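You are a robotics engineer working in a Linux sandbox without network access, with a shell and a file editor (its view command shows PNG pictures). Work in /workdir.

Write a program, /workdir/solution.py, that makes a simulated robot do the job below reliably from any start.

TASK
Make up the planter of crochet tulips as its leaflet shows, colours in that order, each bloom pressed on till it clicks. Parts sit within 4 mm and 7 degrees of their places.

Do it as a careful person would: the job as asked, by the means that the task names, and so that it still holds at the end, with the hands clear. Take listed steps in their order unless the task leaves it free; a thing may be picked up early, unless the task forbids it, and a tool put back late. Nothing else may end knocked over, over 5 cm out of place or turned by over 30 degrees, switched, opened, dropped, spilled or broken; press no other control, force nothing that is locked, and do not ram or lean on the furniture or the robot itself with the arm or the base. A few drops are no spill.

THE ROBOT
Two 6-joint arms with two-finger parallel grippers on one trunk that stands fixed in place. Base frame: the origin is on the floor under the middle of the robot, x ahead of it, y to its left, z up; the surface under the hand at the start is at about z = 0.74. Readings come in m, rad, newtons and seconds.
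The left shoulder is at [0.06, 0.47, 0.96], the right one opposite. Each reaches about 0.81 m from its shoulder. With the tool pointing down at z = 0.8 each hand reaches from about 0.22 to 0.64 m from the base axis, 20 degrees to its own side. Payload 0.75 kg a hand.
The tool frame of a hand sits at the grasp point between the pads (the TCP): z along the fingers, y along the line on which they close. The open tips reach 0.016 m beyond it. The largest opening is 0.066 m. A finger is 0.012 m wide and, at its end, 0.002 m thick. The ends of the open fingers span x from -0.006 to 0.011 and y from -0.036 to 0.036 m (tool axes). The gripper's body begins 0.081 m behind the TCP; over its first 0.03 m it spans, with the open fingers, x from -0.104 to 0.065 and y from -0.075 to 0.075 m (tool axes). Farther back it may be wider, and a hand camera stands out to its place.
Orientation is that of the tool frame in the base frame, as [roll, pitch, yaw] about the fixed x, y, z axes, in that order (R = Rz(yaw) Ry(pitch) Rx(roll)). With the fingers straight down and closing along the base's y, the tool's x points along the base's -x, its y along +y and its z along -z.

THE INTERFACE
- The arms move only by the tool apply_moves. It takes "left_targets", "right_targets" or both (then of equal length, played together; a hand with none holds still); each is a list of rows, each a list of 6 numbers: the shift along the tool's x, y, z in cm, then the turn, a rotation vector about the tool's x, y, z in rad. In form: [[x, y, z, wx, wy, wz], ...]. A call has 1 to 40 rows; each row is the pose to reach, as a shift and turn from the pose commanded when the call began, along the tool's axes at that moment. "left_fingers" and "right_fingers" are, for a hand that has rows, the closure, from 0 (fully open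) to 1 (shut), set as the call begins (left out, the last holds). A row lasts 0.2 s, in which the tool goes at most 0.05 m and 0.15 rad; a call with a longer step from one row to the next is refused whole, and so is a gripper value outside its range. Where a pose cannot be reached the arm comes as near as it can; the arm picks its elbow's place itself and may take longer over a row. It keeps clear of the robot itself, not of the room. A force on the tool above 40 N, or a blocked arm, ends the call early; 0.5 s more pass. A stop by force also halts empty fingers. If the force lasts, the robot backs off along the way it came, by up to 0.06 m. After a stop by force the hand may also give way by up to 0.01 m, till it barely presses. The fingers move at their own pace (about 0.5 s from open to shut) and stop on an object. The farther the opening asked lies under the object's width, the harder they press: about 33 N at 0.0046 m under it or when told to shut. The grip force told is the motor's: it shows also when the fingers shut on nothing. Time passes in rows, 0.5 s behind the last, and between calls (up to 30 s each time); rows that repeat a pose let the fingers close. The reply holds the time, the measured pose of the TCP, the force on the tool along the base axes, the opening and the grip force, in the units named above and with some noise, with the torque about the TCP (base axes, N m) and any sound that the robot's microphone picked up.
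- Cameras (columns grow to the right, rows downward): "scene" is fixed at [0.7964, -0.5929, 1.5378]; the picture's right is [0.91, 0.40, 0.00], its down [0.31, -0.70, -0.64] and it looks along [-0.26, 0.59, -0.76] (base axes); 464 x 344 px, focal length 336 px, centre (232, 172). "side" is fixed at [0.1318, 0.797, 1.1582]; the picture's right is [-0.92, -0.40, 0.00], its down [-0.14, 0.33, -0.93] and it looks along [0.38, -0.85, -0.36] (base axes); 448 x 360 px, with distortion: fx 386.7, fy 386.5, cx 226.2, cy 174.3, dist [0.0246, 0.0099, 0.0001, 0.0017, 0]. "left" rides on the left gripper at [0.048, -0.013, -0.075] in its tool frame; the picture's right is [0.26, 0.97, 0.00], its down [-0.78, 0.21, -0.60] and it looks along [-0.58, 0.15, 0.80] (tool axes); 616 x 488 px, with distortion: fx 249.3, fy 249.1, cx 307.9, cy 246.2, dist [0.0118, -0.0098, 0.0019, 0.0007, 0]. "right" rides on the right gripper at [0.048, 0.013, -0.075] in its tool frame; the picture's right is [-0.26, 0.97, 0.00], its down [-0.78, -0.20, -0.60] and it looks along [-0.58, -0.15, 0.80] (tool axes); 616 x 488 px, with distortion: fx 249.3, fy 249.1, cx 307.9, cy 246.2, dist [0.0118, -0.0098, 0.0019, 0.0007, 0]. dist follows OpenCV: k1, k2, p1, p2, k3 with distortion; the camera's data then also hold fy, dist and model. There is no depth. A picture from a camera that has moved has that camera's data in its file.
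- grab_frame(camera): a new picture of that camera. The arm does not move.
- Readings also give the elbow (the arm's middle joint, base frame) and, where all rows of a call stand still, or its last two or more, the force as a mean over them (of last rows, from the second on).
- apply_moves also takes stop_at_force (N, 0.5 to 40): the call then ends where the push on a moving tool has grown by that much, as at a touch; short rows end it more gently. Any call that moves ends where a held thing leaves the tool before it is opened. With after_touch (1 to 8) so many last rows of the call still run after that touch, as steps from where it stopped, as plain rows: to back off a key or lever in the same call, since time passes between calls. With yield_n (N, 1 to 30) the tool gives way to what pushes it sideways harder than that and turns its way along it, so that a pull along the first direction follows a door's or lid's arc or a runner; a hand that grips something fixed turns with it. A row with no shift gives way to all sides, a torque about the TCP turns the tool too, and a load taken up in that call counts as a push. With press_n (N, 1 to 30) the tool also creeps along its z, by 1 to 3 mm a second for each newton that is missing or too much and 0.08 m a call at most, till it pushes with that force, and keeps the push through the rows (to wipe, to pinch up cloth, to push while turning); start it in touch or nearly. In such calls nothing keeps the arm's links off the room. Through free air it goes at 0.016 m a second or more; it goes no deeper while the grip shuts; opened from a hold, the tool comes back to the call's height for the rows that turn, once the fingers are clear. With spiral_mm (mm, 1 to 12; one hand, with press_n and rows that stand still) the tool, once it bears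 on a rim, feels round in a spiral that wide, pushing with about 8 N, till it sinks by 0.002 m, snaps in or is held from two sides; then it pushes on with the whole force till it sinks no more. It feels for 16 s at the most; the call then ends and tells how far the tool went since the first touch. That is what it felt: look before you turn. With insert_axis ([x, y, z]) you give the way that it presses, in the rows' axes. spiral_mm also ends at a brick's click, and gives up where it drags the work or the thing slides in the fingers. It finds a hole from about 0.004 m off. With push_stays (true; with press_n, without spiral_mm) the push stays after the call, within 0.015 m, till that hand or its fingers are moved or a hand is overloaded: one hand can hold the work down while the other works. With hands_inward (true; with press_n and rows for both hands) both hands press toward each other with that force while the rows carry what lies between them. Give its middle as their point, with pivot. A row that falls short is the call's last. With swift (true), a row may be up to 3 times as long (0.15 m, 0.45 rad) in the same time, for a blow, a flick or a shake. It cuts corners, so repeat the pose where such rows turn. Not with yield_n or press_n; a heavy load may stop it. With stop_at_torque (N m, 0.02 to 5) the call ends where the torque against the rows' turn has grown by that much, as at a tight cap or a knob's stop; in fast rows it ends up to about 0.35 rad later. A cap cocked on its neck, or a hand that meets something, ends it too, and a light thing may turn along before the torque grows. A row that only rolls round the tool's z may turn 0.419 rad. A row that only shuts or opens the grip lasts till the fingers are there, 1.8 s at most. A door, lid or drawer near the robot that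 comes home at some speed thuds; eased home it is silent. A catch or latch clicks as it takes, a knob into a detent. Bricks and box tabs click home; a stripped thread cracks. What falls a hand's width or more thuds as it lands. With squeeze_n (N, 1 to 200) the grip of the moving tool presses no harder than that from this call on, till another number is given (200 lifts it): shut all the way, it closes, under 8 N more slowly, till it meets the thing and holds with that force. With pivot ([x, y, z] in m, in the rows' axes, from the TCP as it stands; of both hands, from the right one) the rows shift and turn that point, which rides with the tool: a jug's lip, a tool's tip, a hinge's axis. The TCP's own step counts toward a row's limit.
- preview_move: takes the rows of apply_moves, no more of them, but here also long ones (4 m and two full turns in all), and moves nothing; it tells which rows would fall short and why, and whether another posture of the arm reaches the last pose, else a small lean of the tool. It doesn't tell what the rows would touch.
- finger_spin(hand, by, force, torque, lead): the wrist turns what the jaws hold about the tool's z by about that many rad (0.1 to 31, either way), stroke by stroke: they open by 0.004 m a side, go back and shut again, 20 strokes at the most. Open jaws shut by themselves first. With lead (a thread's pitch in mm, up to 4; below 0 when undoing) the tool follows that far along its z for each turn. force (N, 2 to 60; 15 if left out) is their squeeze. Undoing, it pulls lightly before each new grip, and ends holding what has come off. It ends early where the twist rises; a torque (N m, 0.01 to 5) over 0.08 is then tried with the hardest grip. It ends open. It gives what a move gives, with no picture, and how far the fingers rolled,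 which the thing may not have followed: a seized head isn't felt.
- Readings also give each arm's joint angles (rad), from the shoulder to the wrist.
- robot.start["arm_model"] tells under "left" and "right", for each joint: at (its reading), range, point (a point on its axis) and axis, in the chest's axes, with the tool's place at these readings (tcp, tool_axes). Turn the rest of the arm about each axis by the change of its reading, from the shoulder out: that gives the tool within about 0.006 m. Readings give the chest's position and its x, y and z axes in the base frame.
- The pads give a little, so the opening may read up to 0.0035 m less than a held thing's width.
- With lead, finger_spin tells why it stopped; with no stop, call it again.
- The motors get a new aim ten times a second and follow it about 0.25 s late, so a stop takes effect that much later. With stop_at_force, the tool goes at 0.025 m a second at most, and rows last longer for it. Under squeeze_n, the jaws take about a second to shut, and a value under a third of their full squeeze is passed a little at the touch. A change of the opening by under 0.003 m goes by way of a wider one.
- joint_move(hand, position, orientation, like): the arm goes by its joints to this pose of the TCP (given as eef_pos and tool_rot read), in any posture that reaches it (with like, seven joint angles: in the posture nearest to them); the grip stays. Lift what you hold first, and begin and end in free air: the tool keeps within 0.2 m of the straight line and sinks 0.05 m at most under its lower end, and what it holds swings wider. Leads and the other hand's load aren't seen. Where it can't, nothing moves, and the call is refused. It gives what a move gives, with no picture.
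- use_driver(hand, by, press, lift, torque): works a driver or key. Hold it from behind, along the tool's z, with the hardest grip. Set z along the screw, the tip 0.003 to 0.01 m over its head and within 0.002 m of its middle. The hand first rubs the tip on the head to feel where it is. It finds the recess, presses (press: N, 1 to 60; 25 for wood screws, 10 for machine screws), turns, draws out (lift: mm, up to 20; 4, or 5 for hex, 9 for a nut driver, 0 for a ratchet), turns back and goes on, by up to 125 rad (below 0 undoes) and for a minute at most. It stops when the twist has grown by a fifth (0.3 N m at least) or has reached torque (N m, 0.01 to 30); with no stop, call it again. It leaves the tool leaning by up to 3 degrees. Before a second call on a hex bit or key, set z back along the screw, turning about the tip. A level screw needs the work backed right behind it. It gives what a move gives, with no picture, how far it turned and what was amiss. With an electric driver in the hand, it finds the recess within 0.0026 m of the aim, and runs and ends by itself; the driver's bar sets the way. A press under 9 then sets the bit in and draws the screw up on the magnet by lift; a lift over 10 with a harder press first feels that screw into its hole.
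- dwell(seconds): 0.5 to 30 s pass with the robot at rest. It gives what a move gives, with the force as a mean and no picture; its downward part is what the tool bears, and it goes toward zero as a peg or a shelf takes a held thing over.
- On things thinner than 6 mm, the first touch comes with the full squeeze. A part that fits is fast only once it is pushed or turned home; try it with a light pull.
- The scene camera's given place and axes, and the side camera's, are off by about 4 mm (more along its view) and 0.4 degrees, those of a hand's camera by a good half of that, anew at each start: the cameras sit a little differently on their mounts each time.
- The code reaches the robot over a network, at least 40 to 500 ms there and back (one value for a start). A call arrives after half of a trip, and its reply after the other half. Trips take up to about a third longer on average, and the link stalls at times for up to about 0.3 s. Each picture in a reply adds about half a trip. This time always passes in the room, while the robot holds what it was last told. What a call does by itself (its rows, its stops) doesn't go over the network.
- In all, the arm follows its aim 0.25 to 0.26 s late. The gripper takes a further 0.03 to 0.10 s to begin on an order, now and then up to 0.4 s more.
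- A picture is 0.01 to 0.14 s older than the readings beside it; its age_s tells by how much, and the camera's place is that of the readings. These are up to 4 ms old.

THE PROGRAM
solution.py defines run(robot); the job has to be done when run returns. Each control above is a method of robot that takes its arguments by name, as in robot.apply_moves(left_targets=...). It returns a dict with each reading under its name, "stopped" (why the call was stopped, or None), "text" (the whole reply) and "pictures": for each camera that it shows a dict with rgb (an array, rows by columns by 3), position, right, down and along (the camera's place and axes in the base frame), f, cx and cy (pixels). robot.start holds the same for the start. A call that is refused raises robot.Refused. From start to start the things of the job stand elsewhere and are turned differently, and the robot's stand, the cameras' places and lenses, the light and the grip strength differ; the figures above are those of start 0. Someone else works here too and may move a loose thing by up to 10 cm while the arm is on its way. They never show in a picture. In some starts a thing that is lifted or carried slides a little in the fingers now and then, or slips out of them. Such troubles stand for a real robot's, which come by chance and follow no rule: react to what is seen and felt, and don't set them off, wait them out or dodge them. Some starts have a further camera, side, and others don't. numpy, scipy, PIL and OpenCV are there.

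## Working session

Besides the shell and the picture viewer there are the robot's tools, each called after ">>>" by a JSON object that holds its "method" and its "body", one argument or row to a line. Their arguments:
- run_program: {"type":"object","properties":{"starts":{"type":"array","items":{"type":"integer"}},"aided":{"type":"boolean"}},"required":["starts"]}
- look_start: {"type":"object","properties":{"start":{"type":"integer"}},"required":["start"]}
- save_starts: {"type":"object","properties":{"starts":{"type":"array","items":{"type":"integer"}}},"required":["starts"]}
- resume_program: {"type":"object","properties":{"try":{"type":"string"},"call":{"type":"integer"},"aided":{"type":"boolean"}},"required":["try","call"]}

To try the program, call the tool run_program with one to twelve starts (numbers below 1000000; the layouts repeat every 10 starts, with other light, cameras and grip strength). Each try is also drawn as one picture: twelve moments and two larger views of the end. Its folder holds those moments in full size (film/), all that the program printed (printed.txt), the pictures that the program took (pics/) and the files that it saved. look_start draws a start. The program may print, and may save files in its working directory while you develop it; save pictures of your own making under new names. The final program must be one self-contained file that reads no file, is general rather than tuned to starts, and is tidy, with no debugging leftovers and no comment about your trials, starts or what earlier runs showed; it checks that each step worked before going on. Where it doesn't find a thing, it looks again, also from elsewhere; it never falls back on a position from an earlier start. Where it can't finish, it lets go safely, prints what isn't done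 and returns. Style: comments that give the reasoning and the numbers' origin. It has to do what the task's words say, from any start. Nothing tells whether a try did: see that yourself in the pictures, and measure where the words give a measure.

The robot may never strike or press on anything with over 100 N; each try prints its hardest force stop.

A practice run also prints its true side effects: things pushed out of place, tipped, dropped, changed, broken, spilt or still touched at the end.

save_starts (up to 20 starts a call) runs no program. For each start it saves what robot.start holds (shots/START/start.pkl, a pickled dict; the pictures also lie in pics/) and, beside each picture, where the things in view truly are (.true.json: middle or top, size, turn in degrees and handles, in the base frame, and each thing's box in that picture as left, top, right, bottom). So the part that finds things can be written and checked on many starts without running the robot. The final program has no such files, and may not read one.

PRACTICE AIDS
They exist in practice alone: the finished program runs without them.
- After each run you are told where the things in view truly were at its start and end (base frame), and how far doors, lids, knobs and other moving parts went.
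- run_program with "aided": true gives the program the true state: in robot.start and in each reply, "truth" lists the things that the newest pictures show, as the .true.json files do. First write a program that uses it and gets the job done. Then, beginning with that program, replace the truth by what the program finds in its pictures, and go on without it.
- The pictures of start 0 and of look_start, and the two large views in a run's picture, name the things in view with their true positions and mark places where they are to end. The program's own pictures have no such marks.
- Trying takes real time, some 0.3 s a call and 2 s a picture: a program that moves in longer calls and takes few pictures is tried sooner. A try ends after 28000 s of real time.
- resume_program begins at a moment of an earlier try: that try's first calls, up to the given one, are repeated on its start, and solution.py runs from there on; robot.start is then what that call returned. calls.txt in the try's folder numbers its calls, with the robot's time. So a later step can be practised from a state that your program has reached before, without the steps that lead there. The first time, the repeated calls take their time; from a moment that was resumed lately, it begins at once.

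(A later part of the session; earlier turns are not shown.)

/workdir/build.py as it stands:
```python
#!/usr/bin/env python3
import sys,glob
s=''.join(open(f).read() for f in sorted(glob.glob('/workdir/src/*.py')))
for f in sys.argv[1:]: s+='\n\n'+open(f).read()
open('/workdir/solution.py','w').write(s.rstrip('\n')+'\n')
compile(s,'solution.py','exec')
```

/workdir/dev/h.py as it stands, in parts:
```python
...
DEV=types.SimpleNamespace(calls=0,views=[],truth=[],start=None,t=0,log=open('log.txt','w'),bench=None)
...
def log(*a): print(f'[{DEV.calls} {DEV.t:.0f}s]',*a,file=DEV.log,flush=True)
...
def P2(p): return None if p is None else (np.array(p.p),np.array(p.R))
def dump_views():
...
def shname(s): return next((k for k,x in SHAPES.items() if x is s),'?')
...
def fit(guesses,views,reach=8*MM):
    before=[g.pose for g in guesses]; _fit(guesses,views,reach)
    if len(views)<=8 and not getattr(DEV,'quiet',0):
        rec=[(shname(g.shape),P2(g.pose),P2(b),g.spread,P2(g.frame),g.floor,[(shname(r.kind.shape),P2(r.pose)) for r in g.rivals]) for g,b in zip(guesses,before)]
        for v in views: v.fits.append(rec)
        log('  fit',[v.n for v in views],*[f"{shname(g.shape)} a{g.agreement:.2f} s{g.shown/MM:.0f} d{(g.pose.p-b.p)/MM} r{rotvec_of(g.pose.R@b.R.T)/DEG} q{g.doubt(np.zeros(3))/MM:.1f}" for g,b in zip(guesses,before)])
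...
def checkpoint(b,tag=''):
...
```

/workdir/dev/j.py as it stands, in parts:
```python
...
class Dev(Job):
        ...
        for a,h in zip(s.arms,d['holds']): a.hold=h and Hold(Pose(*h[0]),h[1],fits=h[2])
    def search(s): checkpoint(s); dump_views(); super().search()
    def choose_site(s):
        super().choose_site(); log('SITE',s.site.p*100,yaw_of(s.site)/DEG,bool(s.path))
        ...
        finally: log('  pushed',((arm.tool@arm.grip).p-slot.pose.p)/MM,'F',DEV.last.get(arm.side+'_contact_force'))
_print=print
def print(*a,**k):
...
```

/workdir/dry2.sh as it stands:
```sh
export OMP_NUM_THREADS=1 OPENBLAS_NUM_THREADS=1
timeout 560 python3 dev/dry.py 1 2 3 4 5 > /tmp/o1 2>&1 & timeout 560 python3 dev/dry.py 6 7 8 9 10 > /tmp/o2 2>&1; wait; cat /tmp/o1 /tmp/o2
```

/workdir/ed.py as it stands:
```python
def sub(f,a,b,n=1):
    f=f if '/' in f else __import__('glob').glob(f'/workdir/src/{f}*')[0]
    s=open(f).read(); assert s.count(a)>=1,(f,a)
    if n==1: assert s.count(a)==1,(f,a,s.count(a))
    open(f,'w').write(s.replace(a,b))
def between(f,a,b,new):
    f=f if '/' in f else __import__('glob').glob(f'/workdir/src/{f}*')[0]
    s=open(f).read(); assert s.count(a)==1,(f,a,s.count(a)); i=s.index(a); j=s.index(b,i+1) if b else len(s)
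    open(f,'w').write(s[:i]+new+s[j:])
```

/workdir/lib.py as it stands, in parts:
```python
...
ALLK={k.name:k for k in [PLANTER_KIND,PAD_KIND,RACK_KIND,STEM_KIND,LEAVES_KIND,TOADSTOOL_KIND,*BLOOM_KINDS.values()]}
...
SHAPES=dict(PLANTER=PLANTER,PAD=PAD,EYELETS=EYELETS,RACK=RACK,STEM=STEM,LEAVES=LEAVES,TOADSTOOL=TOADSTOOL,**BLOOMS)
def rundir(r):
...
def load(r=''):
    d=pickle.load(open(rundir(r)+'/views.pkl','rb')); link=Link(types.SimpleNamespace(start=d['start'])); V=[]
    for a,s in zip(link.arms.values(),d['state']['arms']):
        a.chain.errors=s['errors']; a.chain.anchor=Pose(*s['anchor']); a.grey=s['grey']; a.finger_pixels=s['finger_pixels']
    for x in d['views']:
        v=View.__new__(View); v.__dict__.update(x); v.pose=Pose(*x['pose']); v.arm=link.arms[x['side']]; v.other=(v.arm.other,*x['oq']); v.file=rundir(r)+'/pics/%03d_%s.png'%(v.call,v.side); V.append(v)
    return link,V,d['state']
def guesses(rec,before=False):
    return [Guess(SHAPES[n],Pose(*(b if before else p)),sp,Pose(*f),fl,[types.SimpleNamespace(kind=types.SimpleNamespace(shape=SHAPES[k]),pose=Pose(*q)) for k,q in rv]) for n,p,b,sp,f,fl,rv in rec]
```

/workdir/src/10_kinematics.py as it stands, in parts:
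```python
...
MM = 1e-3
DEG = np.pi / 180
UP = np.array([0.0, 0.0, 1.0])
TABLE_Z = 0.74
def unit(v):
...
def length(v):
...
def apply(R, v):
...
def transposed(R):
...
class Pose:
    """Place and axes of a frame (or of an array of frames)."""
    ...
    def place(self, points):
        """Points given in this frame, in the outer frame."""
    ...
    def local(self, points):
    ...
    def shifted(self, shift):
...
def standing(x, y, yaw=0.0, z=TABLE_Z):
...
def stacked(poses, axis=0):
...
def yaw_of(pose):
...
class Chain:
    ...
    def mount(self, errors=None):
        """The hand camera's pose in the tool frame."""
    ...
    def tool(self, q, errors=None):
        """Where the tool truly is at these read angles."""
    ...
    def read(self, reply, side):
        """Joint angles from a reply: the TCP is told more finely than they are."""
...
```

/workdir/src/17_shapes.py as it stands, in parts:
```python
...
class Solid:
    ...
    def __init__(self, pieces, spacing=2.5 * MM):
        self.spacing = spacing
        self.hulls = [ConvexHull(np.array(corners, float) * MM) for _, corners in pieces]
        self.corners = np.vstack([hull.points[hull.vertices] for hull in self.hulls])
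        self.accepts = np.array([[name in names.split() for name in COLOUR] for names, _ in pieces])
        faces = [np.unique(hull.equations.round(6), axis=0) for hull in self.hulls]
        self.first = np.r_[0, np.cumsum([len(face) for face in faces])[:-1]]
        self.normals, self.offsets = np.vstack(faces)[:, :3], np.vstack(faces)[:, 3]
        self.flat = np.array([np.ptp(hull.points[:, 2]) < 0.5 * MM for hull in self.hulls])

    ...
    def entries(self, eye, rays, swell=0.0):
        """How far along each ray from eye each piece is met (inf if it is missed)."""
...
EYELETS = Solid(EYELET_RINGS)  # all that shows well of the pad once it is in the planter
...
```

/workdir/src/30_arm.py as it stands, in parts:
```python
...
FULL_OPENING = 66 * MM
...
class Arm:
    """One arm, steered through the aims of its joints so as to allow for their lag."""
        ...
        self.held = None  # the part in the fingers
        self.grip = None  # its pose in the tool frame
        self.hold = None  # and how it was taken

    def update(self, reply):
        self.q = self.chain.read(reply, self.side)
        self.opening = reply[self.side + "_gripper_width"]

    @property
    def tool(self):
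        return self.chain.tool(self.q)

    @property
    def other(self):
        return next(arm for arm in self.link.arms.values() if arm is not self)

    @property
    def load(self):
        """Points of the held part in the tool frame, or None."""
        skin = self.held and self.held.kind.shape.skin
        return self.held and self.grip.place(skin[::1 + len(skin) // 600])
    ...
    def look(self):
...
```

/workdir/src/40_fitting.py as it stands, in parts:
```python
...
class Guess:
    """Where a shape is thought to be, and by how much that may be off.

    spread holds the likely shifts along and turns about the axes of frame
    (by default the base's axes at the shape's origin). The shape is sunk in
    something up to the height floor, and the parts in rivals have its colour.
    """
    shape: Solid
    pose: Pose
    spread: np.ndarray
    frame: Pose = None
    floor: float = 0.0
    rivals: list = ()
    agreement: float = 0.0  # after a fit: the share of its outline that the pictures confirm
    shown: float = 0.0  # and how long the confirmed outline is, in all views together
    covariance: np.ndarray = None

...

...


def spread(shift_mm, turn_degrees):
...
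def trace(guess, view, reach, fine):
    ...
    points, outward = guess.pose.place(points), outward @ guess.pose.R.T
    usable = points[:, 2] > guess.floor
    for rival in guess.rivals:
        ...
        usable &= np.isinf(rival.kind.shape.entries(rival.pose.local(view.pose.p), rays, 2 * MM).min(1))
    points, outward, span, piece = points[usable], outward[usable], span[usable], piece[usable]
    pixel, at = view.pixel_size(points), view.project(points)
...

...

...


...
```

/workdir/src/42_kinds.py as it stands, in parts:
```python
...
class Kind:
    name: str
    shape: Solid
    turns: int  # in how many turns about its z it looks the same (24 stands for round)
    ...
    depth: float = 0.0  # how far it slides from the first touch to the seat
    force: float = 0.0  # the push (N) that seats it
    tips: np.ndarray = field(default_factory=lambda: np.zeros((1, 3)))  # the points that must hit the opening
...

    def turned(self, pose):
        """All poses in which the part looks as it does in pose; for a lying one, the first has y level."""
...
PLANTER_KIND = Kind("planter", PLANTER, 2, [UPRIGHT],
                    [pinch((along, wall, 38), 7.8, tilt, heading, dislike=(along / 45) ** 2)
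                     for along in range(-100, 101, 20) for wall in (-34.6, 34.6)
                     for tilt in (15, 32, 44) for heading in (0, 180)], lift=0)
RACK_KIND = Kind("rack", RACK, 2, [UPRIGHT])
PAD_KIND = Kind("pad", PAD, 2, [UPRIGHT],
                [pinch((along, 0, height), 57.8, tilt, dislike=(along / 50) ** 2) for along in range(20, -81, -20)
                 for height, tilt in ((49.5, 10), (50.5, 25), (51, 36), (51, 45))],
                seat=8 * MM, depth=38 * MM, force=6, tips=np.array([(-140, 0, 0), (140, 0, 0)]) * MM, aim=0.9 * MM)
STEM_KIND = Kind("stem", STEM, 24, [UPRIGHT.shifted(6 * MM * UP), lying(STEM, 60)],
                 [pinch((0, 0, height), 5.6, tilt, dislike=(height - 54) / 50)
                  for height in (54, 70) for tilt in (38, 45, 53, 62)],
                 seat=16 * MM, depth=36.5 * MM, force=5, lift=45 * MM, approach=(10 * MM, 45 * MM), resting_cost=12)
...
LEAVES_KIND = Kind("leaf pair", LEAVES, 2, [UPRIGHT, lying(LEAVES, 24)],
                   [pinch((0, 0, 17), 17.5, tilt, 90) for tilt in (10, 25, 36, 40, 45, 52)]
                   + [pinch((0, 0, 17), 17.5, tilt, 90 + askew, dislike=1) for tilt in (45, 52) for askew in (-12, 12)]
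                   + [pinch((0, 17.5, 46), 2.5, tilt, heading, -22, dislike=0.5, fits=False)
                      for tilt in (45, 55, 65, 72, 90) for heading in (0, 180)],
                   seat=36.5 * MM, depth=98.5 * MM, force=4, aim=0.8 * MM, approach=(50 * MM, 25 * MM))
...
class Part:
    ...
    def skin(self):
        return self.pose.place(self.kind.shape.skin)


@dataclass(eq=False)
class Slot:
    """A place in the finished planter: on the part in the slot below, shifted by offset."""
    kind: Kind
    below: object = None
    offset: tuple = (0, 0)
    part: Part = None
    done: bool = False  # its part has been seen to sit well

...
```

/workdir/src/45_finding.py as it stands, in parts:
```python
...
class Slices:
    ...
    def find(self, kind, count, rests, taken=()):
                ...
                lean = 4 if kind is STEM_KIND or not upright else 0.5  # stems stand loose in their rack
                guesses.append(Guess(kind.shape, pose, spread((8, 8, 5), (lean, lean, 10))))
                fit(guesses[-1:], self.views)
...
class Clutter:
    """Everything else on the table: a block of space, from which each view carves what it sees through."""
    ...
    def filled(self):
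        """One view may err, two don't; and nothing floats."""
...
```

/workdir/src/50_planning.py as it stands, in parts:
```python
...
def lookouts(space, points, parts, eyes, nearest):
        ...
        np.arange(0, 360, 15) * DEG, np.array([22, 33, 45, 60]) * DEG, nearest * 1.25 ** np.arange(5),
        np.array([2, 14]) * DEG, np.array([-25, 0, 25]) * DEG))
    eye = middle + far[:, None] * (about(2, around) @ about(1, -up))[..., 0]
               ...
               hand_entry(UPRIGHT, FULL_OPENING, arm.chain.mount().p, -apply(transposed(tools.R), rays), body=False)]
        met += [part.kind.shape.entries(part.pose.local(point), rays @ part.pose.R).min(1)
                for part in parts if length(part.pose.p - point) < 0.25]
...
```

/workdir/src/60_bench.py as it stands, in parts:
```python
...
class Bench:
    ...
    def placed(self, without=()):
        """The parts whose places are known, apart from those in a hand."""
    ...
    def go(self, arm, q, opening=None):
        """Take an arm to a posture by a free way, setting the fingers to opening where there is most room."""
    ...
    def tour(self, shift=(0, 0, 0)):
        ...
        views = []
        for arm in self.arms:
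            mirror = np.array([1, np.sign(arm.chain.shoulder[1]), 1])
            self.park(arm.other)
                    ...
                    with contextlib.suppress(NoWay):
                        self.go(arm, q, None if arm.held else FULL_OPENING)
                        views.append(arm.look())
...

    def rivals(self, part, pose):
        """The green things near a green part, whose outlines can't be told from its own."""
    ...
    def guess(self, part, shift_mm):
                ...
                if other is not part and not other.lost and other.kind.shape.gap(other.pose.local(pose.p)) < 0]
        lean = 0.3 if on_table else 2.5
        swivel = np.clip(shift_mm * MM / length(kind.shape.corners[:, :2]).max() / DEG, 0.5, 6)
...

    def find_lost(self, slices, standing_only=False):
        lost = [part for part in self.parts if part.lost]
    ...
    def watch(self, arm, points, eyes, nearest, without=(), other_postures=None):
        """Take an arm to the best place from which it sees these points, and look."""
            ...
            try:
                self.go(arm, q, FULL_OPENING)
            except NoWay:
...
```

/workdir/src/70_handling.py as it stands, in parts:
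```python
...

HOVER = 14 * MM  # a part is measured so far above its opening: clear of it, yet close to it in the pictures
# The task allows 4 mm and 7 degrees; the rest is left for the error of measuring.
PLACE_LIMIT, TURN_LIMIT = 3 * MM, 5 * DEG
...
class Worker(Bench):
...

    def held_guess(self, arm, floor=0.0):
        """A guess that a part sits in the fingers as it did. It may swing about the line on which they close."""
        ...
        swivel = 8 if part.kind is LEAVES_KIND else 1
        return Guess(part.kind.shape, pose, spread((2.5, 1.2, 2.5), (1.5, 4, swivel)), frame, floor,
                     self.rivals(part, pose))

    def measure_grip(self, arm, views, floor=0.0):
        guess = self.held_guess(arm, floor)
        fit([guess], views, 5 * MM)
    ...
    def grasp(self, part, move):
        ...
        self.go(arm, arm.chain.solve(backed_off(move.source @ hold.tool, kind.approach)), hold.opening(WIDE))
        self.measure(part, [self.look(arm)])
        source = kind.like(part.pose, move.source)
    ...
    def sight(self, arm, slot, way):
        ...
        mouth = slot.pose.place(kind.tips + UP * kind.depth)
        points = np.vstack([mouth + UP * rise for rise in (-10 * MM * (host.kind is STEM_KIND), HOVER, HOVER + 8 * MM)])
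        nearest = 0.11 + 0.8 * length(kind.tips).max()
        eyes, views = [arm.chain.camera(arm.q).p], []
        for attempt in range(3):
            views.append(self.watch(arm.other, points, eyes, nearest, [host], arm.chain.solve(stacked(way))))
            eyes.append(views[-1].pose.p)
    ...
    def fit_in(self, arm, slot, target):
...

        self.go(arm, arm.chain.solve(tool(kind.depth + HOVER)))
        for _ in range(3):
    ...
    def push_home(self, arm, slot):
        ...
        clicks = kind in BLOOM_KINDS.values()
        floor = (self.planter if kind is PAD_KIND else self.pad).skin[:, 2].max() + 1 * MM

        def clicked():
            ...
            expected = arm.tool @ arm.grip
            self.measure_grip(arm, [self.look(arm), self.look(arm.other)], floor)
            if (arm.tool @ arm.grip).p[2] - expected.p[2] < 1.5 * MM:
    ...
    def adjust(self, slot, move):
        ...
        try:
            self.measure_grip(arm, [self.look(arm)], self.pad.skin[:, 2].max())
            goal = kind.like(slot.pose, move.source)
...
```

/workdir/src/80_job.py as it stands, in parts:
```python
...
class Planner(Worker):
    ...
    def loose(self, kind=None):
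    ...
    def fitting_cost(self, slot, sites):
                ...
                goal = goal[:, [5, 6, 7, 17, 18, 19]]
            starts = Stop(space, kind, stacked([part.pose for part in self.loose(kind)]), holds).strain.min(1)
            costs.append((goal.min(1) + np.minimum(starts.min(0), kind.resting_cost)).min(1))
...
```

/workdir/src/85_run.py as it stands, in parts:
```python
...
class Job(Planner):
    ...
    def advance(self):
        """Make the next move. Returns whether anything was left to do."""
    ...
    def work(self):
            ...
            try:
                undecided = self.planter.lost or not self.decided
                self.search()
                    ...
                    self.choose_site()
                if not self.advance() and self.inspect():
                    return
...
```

View /workdir/v/m.png

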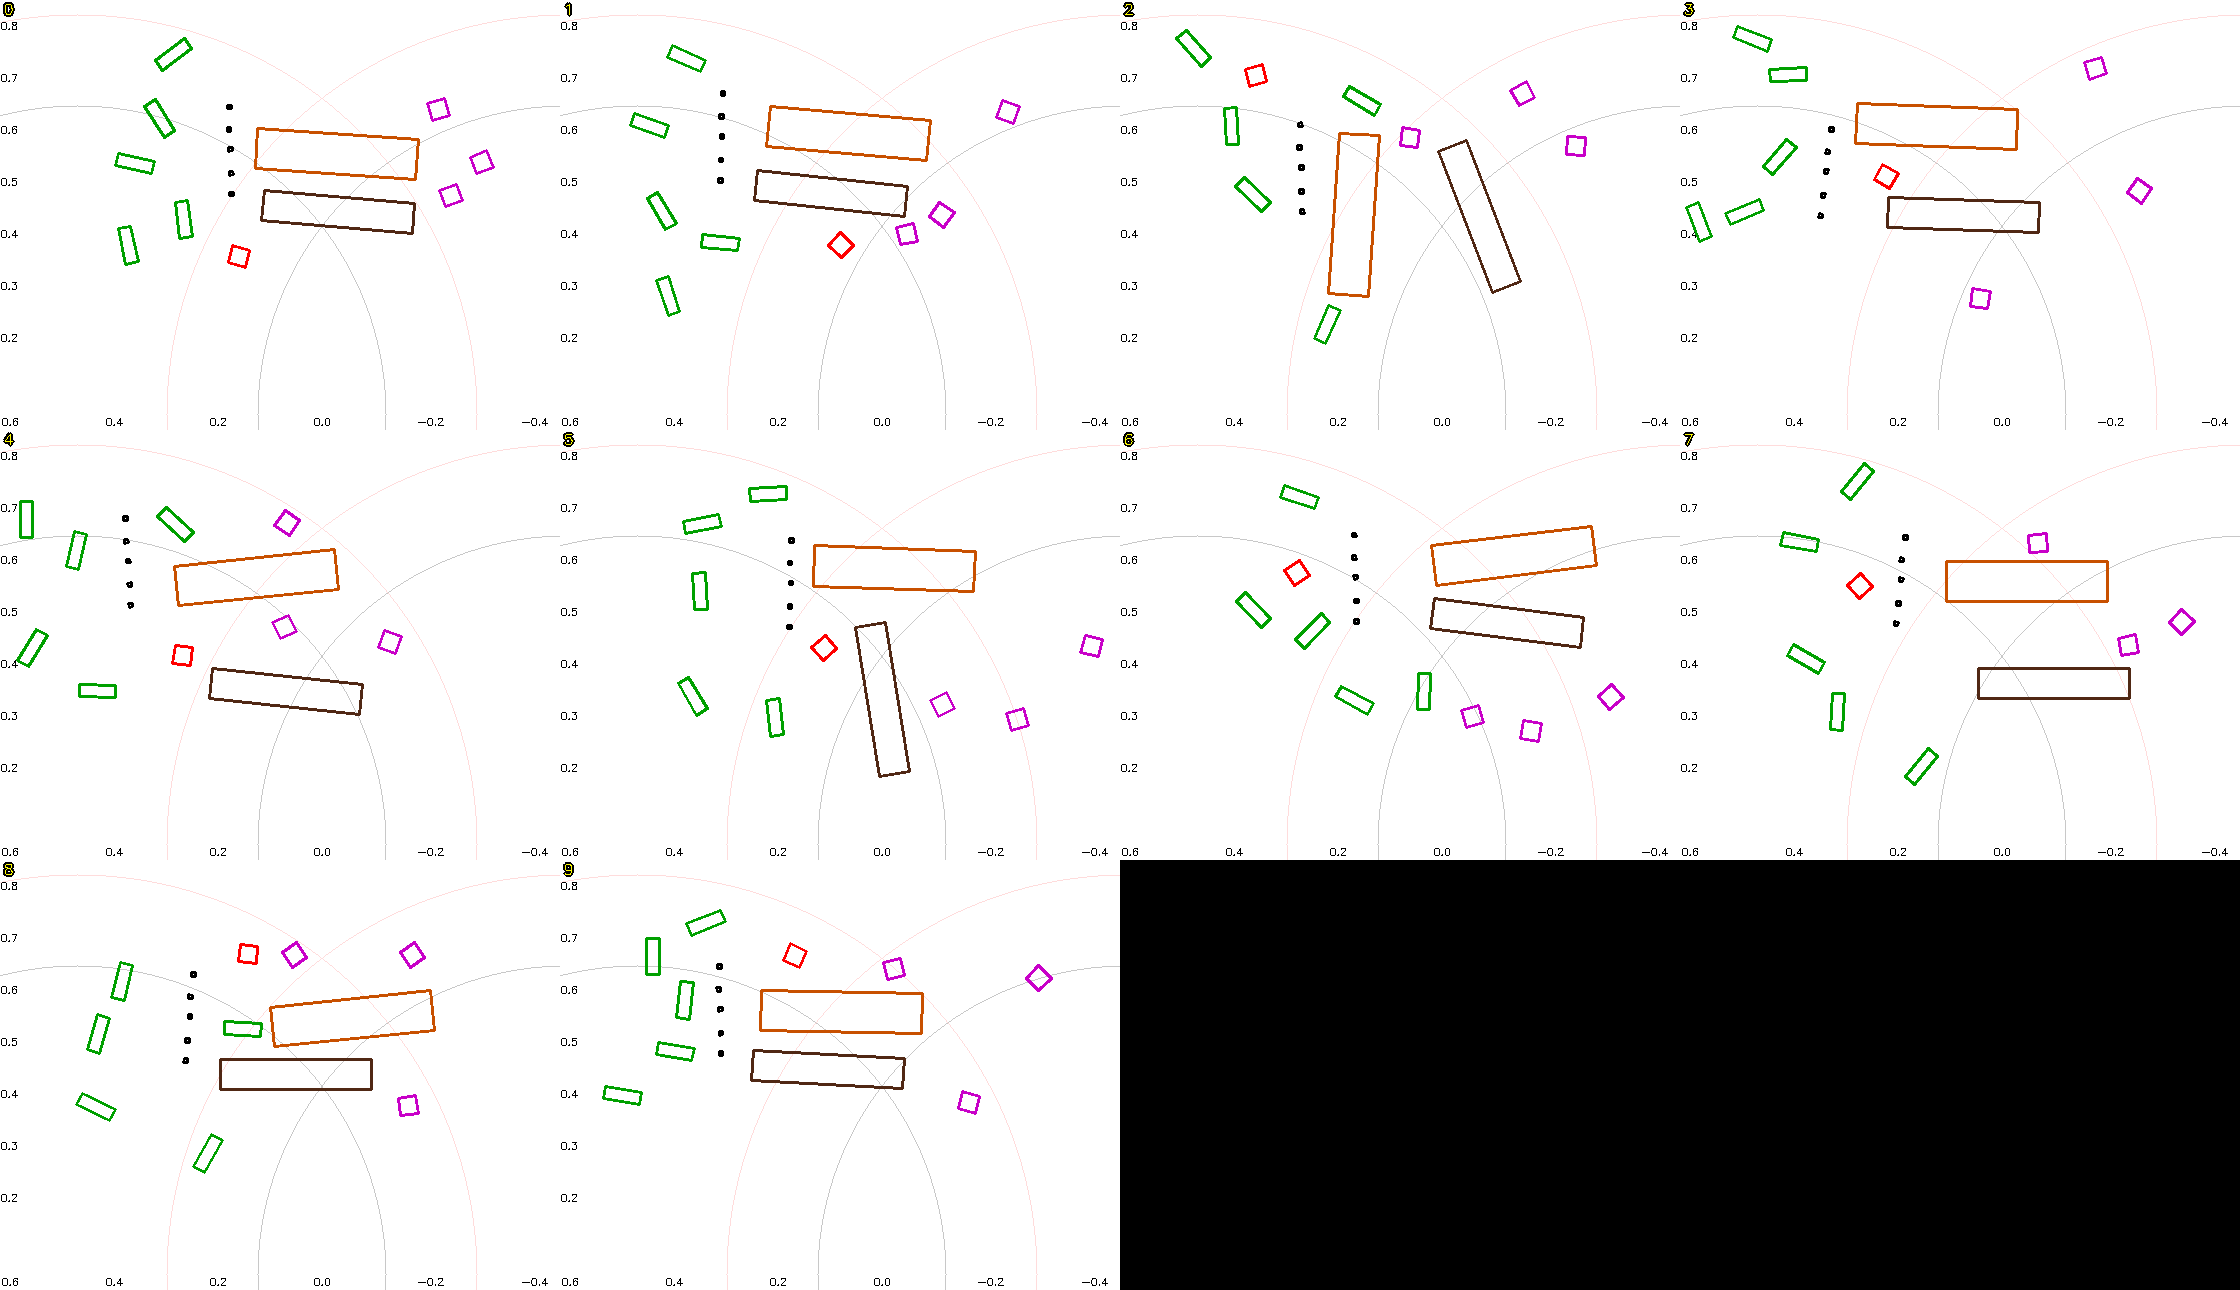

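```bash
cd /workdir && ls runs/038_start5/pics | grep png | tr '\n' ' ' | cut -c1-900; echo; ls runs/038_start5/pics | grep -c png; grep -c grab runs/038_start5/calls.txt; cat runs/038_start5/pics/$(ls runs/038_start5/pics | grep json | sed -n 5p) | head -c 600; ls -l --time-style=full-iso runs/038_start5/ck*.pkl | cut -c30-
```

```text
000_left.png 000_right.png 000_scene.png 000_side.png 007_left.png 010_left.png 012_left.png 015_left.png 017_left.png 020_left.png 022_left.png 025_left.png 027_left.png 030_left.png 032_left.png 035_left.png 037_left.png 040_left.png 042_left.png 046_right.png 049_right.png 051_right.png 054_right.png 056_right.png 059_right.png 061_right.png 064_right.png 066_right.png 069_right.png 071_right.png 074_right.png 076_right.png 079_right.png 081_right.png 086_right.png 096_right.png 099_right.png 107_right.png 110_right.png 124_left.png 127_left.png 129_left.png 131_left.png 134_left.png 136_left.png 138_left.png 140_left.png 143_left.png 145_left.png 147_left.png 149_left.png 152_left.png 154_left.png 156_left.png 161_right.png 163_right.png 165_right.png 167_right.png 170_right.png 172_right.png 174_right.png 176_right.png 178_right.png 181_right.png 183_right.png 185_right.png 187_righ

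202
198
{"position": [0.2502, 0.4494, 1.0999], "right": [-0.2554, 0.9659, -0.0426], "down": [0.6612, 0.2066, 0.7212], "along": [0.7055, 0.1561, -0.6913], "f": 249.3, "cx": 307.9, "cy": 246.2, "fy": 249.1, "dist": [0.0118, -0.0098, 0.0019, 0.0007, 0], "model": "radial", "age_s": 0.019}660 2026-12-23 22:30:33.655385492 +0000 runs/038_start5/ck175.pkl
511 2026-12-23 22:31:43.842149959 +0000 runs/038_start5/ck199.pkl
339 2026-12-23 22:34:03.781818115 +0000 runs/038_start5/ck255.pkl
340 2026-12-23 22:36:49.837446297 +0000 runs/038_start5/ck329.pkl
512 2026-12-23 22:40:23.323418425 +0000 runs/038_start5/ck412.pkl
180 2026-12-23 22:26:18.770464543 +0000 runs/038_start5/ck66.pkl
660 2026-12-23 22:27:22.269678522 +0000 runs/038_start5/ck86.pkl
660 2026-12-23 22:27:52.116876157 +0000 runs/038_start5/ck99.pkl
```

```bash
cd /workdir && export OMP_NUM_THREADS=1 OPENBLAS_NUM_THREADS=1 && python3 - <<'E'
from ed import *
sub('./lib.py',"v.file=rundir(r)+'/pics/%03d_%s.png'%(v.call,v.side)","v.file=F[len(V)]")
sub('./lib.py',"start=d['start'])); V=[]\n","start=d['start'])); V=[]\n    F=sorted((f for f in glob.glob(rundir(r)+'/pics/*.png') if '/000_' not in f),key=lambda f:int(f.split('/')[-1].split('_')[0]))[-len(d['views']):]\n")
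E
./sv.py 038_start5 4 460 34 69 70 71 72 73 131 130
```

```text
(no output)
```

View /workdir/v/m.png

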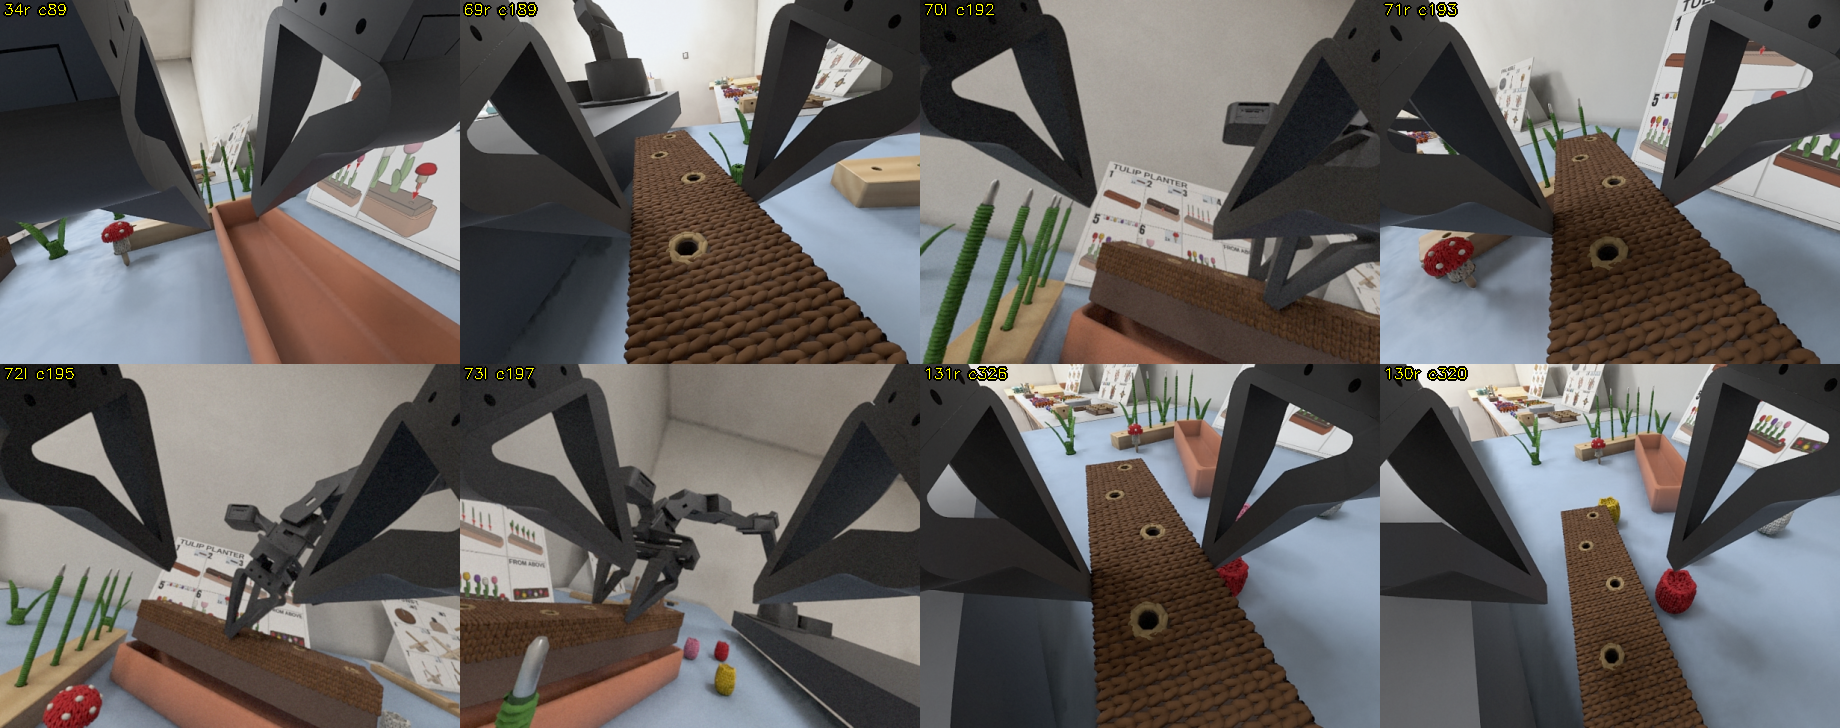

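```bash
cd /workdir && export OMP_NUM_THREADS=1 OPENBLAS_NUM_THREADS=1 && cat > dev/t.py <<'E'
exec(open('/workdir/lib.py').read())
for c in (255,329):
    s=pickle.load(open(f'runs/038_start5/ck{c}.pkl','rb'))['state']; p=Pose(*s['parts'][1][0]); print(c,p.p,Rotation.from_matrix(p.R).as_euler('xyz')/DEG, p.place(PAD_KIND.tips))
C=Clutter(); C.seen_through=s['seen']; f=C.filled.sum(2)
im=cv2.resize((255-f*16).astype(np.uint8)[::-1,::-1],None,fx=5,fy=5,interpolation=0); cv2.imwrite('v/a.png',im)
sk=C.skin; m=(np.abs(sk[:,1])<.5)&(sk[:,0]<.3); print(sk[m].max(0))
E
python3 dev/t.py; ls runs/038_start5/film; python3 - <<'E'
import cv2,numpy as np
a=cv2.imread('/workdir/v/a.png'); b=cv2.imread('/workdir/start0/pics/000_scene.png'); b=cv2.resize(b,(b.shape[1]*410//b.shape[0],410))
cv2.imwrite('/workdir/v/m.png',np.hstack([a[:410],b]))
E
```

```text
255 [ 0.25 -0.26  0.98] [-0.86 11.24 63.11] [[ 0.19 -0.38  1.01]
 [ 0.32 -0.14  0.96]]
329 [ 0.38 -0.24  0.84] [ 0.11  0.87 72.23] [[ 0.33 -0.38  0.84]
 [ 0.42 -0.11  0.84]]
[0.19 0.49 0.89]
00_0s.png
01_43s.png
02_70s.png
03_112s.png
04_175s.png
05_245s.png
06_304s.png
07_423s.png
08_526s.png
09_724s.png
10_850s.png
11_948s.png
```

View /workdir/v/m.png

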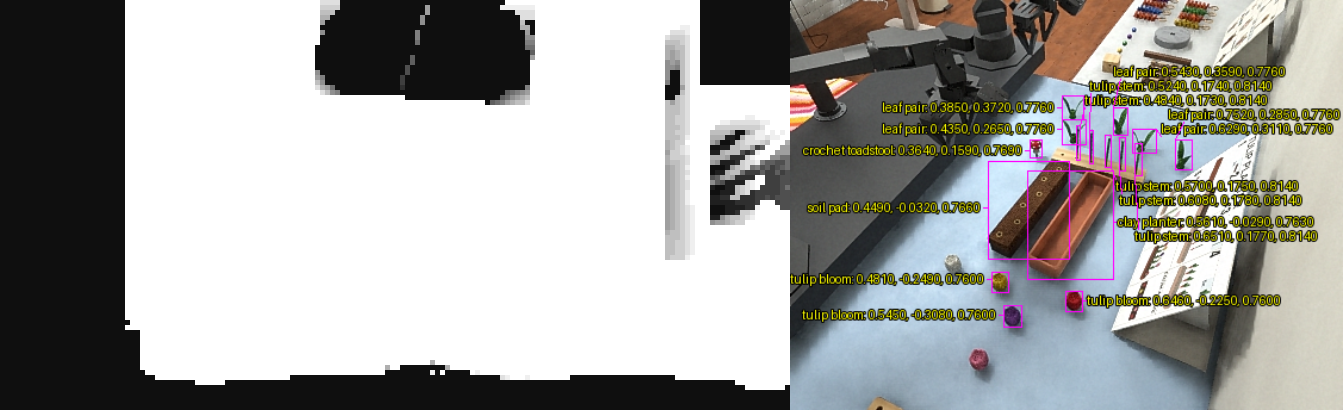

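```bash
cd /workdir && export OMP_NUM_THREADS=1 OPENBLAS_NUM_THREADS=1 && python3 - <<'E'
from ed import *
between('40','    spread holds the likely','    shape: Solid','''    spread holds the likely shifts along and turns about the axes of frame (by
    default the base's axes at the shape's origin). The parts in screens may hide
    some of the shape; those in rivals have its colour, and spoil its outline from behind too.
    """
''')
sub('40','''    floor: float = 0.0
    rivals''','''    screens: list = ()
    rivals''')
between('40','    usable = points[:, 2] > guess.floor','    points, outward, span, piece = points[usable]','''    rays, usable = unit(points - view.pose.p), points[:, 2] > -np.inf
    for part in guess.screens:
        usable &= part.met(view.pose.p, rays, 1.5 * MM) > (1 if part in guess.rivals else length(points - view.pose.p))
''')
sub('40','usable = unit(points - view.pose.p), points[:, 2] > -np.inf','usable = unit(points - view.pose.p), np.ones(len(points), bool)')
sub('42','''        return self.pose.place(self.kind.shape.skin)
''','''        return self.pose.place(self.kind.shape.skin)

    def met(self, eye, rays, swell=0.0):
        """How far along each ray from eye the part is met (inf if it is missed)."""
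        shape, eye, rays = self.kind.shape, self.pose.local(eye), rays @ self.pose.R
        met, to_middle = np.full(len(rays), np.inf), shape.middle - eye
        near = to_middle @ to_middle - (rays @ to_middle) ** 2 < (shape.radius + swell) ** 2
        if near.any():
            met[near] = shape.entries(eye, rays[near], swell).min(1)
        return met
''')
sub('17','''        self.accepts =''','''        self.middle = (self.corners.min(0) + self.corners.max(0)) / 2
        self.radius = length(self.corners - self.middle).max()
        self.accepts =''')
sub('45','spread((8, 8, 5), (lean, lean, 10))))','spread((8, 8, 5), (lean, lean, 10)), screens=taken))')
between('50','        met += [part.kind.shape.entries(part.pose.local(point), rays','        seen +=','''        met += [part.met(point, rays) for part in parts]
        # What stands close behind is in the way too if it is green, like most that is measured.
        behind = [part.met(point, -rays, 2 * MM) for part in parts if part.kind in (STEM_KIND, LEAVES_KIND)]
        x, y, z = np.abs(apply(transposed(tools.R @ arm.chain.mount().R), rays).T)
        met.append(np.where((x < 1.1 * z) & (y < 0.85 * z), np.inf, 0))  # the picture spans 1.23 by 0.98 each way
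''')
sub('50','np.array([2, 14]) * DEG, np.array([-25, 0, 25]) * DEG','np.array([2, 12, 22]) * DEG, np.array([-25, 0, 25]) * DEG')
between('60','    def rivals(self','    def find_lost','''    def around(self, part):
        """The parts that may hide a part, and the green ones among them if it is green."""
        held = [arm.held for arm in self.arms if arm.held]
        for arm in self.arms:
            if arm.held:
                arm.held.pose = arm.tool @ arm.grip
        screens = [other for other in self.placed() + held if other is not part]
        return screens, [other for other in screens if {part.kind, other.kind} <= {STEM_KIND, LEAVES_KIND}]

    def guess(self, part, shift_mm):
        """A guess that a part is where it was last seen, resting as it did."""
        kind, pose = part.kind, part.pose
        on_table = abs(pose.R[2, 2]) > 0.99 and abs(part.skin[:, 2].min() - TABLE_Z) < 4 * MM
        if on_table and pose.R[2, 2] > 0:
            pose = standing(*pose.p[:2], yaw_of(pose))
        lean = 0.3 if on_table or part is self.pad and part.fitted else 2.5
        swivel = np.clip(shift_mm * MM / length(kind.shape.corners[:, :2]).max() / DEG, 0.5, 6)
        return Guess(EYELETS if part is self.pad and part.fitted else kind.shape, pose,
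                     spread((shift_mm, shift_mm, 1), (lean, lean, swivel)), None, *self.around(part))

''')
sub('60',' or part is self.pad and part.fitted else 2.5',' else 2.5')
sub('60','''        for arm in self.arms:
            mirror =''','''        for arm in [arm for arm in self.arms if not arm.held]:
            mirror =''')
sub('60','self.go(arm, q, None if arm.held else FULL_OPENING)','self.go(arm, q, FULL_OPENING)')
sub('70','def held_guess(self, arm, floor=0.0):','def held_guess(self, arm):')
sub('70','''frame, floor,
                     self.rivals(part, pose))''','''frame, *self.around(part))''')
sub('70','''def measure_grip(self, arm, views, floor=0.0):
        guess = self.held_guess(arm, floor)''','''def measure_grip(self, arm, views):
        guess = self.held_guess(arm)''')
sub('70','''        floor = (self.planter if kind is PAD_KIND else self.pad).skin[:, 2].max() + 1 * MM
''','')
sub('70','self.look(arm.other)], floor)','self.look(arm.other)])')
sub('70','[self.look(arm)], self.pad.skin[:, 2].max())','[self.look(arm)])')
sub('70','''HOVER = 14 * MM  # a part is measured so far above its opening: clear of it, yet close to it in the pictures
''','')
sub('70','kind.depth + HOVER','kind.hover',9)
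sub('80','kind.depth + HOVER','kind.hover',9)
sub('70','slot.pose.shifted(UP * (kind.hover))','slot.pose.shifted(UP * kind.hover)')
sub('70','''        points = np.vstack([mouth + UP * rise for rise in (-10 * MM * (host.kind is STEM_KIND), HOVER, HOVER + 8 * MM)])
''','''        shown = {STEM_KIND: 10 * MM, PLANTER_KIND: 46 * MM}.get(host.kind, 0)  # how much of the host below its mouth
        points = np.vstack([mouth + UP * rise for rise in (-shown, kind.gap, kind.gap + 8 * MM)])
''')
sub('70','self.watch(arm.other, points, eyes, nearest, [host],','self.watch(arm.other, points, eyes, nearest, [host, self.planter],')
sub('42','''    force: float = 0.0''','''    gap: float = 14 * MM  # it is measured so far above its opening: clear of it, yet close to it in the pictures
    force: float = 0.0''')
sub('42','''    def turned(self, pose):''','''    @property
    def hover(self):
        return self.depth + self.gap

    def turned(self, pose):''')
sub('42','seat=8 * MM, depth=38 * MM, force=6, tips=','seat=8 * MM, depth=38 * MM, gap=60 * MM,  # nearer, it would hide the planter\n                force=6, tips=')
sub('42','for tilt in (15, 32, 44) for heading','for tilt in (15, 30, 40) for heading')
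sub('80','stacked([part.pose for part in self.loose(kind)])','stacked([part.pose for part in self.parts if part.kind is kind])')
between('85','                undecided = ','                if not self.advance()','''                self.decided &= not self.planter.lost
                if self.planter.lost or not any(arm.held for arm in self.arms):
                    self.search()
                if not self.decided and not self.pad.fitted:
                    self.choose_site()
''')
sub('dev/h.py','P2(g.frame),g.floor,[(shname(r.kind.shape),P2(r.pose)) for r in g.rivals])','P2(g.frame),[(r.kind.name,P2(r.pose),r in g.rivals) for r in g.screens])')
between('./lib.py','def guesses(',None,'''def guesses(rec,before=False):
    G=[]
    for n,p,b,sp,f,sc in rec:
        S=[Part(ALLK[k],Pose(*q)) for k,q,_ in sc]; G.append(Guess(SHAPES[n],Pose(*(b if before else p)),sp,Pose(*f),S,[s for s,x in zip(S,sc) if x[2]]))
    return G
''')
sub('dev/j.py','''    def search(s): checkpoint(s); dump_views(); super().search()
''','''    def advance(s): checkpoint(s); dump_views(); return super().advance()
''')
sub('dev/j.py','''_print=print''','''_settle=Arm.settle
def _s(self,goal,point,*a):
    r=_settle(self,goal,point,*a)
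    if r>1.5*MM: log('  settle miss',(goal-self.tool.place(point))/MM,'F',DEV.last.get(self.side+'_contact_force'))
    return r
Arm.settle=_s
_print=print''')
E
grep -n "HOVER\|floor" src/*.py; sh dry2.sh | sed 's/ ([0-9,]*)//g' | cut -c1-330
```

```text
src/17_shapes.py:78:        return points[np.unique(np.floor(points / (4 * MM)), axis=0, return_index=True)[1]]
src/42_kinds.py:80:# Seats and depths: the planter's floor is 8 mm thick and its rim 46 mm high; the
1 site [56,7,85] 11s pa>[29,10]:L3.3 DRAG:L0.9@19[56,7,85] pa:L3.8 st:L0.4 st:L0.3 st:L0.3 st:L0.3 st:L0.3 le:L2.1 le:L2.0 le:L2.6 le:L3.8 le>[65,48]:L5.7 le:L2.2 re>[34,-10]:R3.2 re:L0.0 ye:L0.1 pu:L0.9 wh:R0.4 pi:R0.2 to:R0.1 DONE 36s
2 site [38,4,177] 14s pa>[40,-14]:R2.7 re>[37,36]:L4.3 DRAG:L0.0@0[38,4,177] pa:R2.6 st:L0.3 st:L0.3 st:L0.3 st:L0.3 st:L0.3 le:L2.1 le:L2.4 le:L4.1 le>[64,16]:L5.4 le:L2.1 le>[64,49]:L5.5 le:L2.2 re:L0.0 ye:R0.6 pu:R0.3 wh:R0.1 pi:R3.1 to:L1.2 DONE 51s
3 site stay 8s pa:L4.3 st:L0.4 st:L0.3 st:L0.3 st:L0.3 st:L0.3 le>[44,48]:L5.4 le:L2.4 le:L1.9 le>[39,57]:L5.6 le:L2.5 le>[64,54]:L5.8 le:L2.2 le>[64,49]:L6.6 le:L2.2 re:L0.0 ye>[48,-2]:R4.6 ye:L0.1 pu>[39,-11]:R3.5 pu:L0.7 wh>[47,-5]:R3.1 wh:L0.4 pi:R2.2 to:L1.7 DONE 58s
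4 site [50,10,80] 58s pi>[35,-15]:R3.0 ye>[24,7]:L3.1 DRAG:L0.0@0[50,10,80] re>[25,20]:L7.3 pa:L2.4 st:L0.3 st:L0.3 st:L0.3 st:L0.3 st:L0.3 le:L2.4 le:L2.2 le:L2.3 le:L2.0 le>[65,48]:L5.9 le:L2.1 re:L0.0 ye:L0.0 pu:R1.1 wh:R0.2 pi:R0.1 to:L0.3 DONE 97s
5 site [52,-1,73] 5s pa>[26,6]:R3.5 DRAG:R0.8@-19[52,-1,73] pa:R2.6 st:L0.5 st:L0.3 st:L0.3 st:L0.3 st:L0.3 le:L2.1 le:L2.2 le>[25,14]:L5.3 le:R2.1 le>[62,35]:L5.3 le:L2.2 le>[60,31]:L6.3 le:L2.2 re:R2.0 ye:L0.2 pu:R0.1 wh:R0.0 pi:R0.0 to:R0.3 DONE 36s
6 site [46,-4,67] 7s pi>[23,-9]:R2.8 pa>[26,-40]:R3.7 DRAG:R0.7@0[46,-4,67] pa:R2.3 st:L0.4 st:L0.3 st:L0.3 st:L0.3 st:L0.3 le:L2.0 le:L1.8 le:L3.3 le:L2.3 le>[62,34]:L5.8 le:L2.2 re:R0.4 ye:R0.1 pu:R0.0 wh:R0.0 pi:R0.0 to:L1.1 DONE 38s
7 site [30,-1,75] 9s ye>[33,-32]:R2.8 pa>[35,-40]:R3.8 DRAG:R1.5@-20[30,-1,75] pa:R2.5 st:L0.3 st:L0.3 st:L0.3 st:L0.3 st:L0.3 le:L1.8 le:L3.5 le>[47,0]:L5.9 le:R2.0 le:L4.0 le>[62,31]:L9.1 le:L2.2 re:R0.0 ye:R0.0 pu:R0.5 wh:R0.0 pi:R0.0 to>[44,-11]:L9.1 to:R1.1 DONE 50s
8 site [30,-1,81] 38s ye>[34,-31]:R2.8 pi>[53,-35]:R3.3 pa>[64,49]:L3.5 DRAG:R0.7@-20[30,-1,81] pa:L2.6 st:L0.3 st:L0.3 st:L0.3 st:L0.3 st:L0.3 le:L1.6 le:L2.1 le:L4.6 le:L2.1 le:L3.0 re:R0.3 ye:R0.0 pu:L6.3 wh:R0.0 pi:R0.0 to>[44,-11]:L8.6 to:R1.1 DONE 84s
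9 site [30,6,74] 58s pi>[32,-22]:R3.0 pa>[29,47]:L3.3 DRAG:L0.0@0[30,6,74] pa:L2.3 st:L0.3 st:L0.3 st:L0.3 st:L0.3 st:L0.3 le:L1.9 le:L1.9 le:L2.7 le:L2.3 le>[64,41]:L6.3 le:L2.2 re:R0.4 ye:R0.1 pu:R3.3 wh:R0.0 pi:R0.0 to>[42,11]:L7.4 to:R1.0 DONE 91s
10 site [34,-8,56] 8s ye>[45,-32]:R2.7 wh>[34,-35]:R2.7 pa>[26,18]:L3.3 DRAG:L1.4@40[34,-8,56] pa:L3.1 st:L0.3 st:L0.3 st:L0.3 st:L0.3 st:L0.3 le:L2.4 le:L2.2 le:L2.2 le:L2.5 le>[64,34]:L5.8 le:L2.1 re:R0.0 ye:R0.0 pu:R0.0 wh:R0.0 pi:R0.0 to:R0.4 DONE 50s
```

```bash
cd /workdir && echo "MOST_TROUBLES=6" > dev/few.py && ./build.py dev/h.py dev/j.py dev/few.py; cat > lg.sh <<'E'
#!/bin/bash
# lg.sh RUN [pattern]  compact log
for d in /workdir/runs/$1*; do echo "== $(basename $d)"; grep -E "${2:-MOVE|PRINT|CHECK |!|settle|entry|pushed|Error}" $d/log.txt | sed -E 's/ +/ /g; s/\[ /[/g; s/truth \[[^]]*\] //' | cut -c1-${W:-150}; done
E
chmod +x lg.sh
```

```text
(no output)
```

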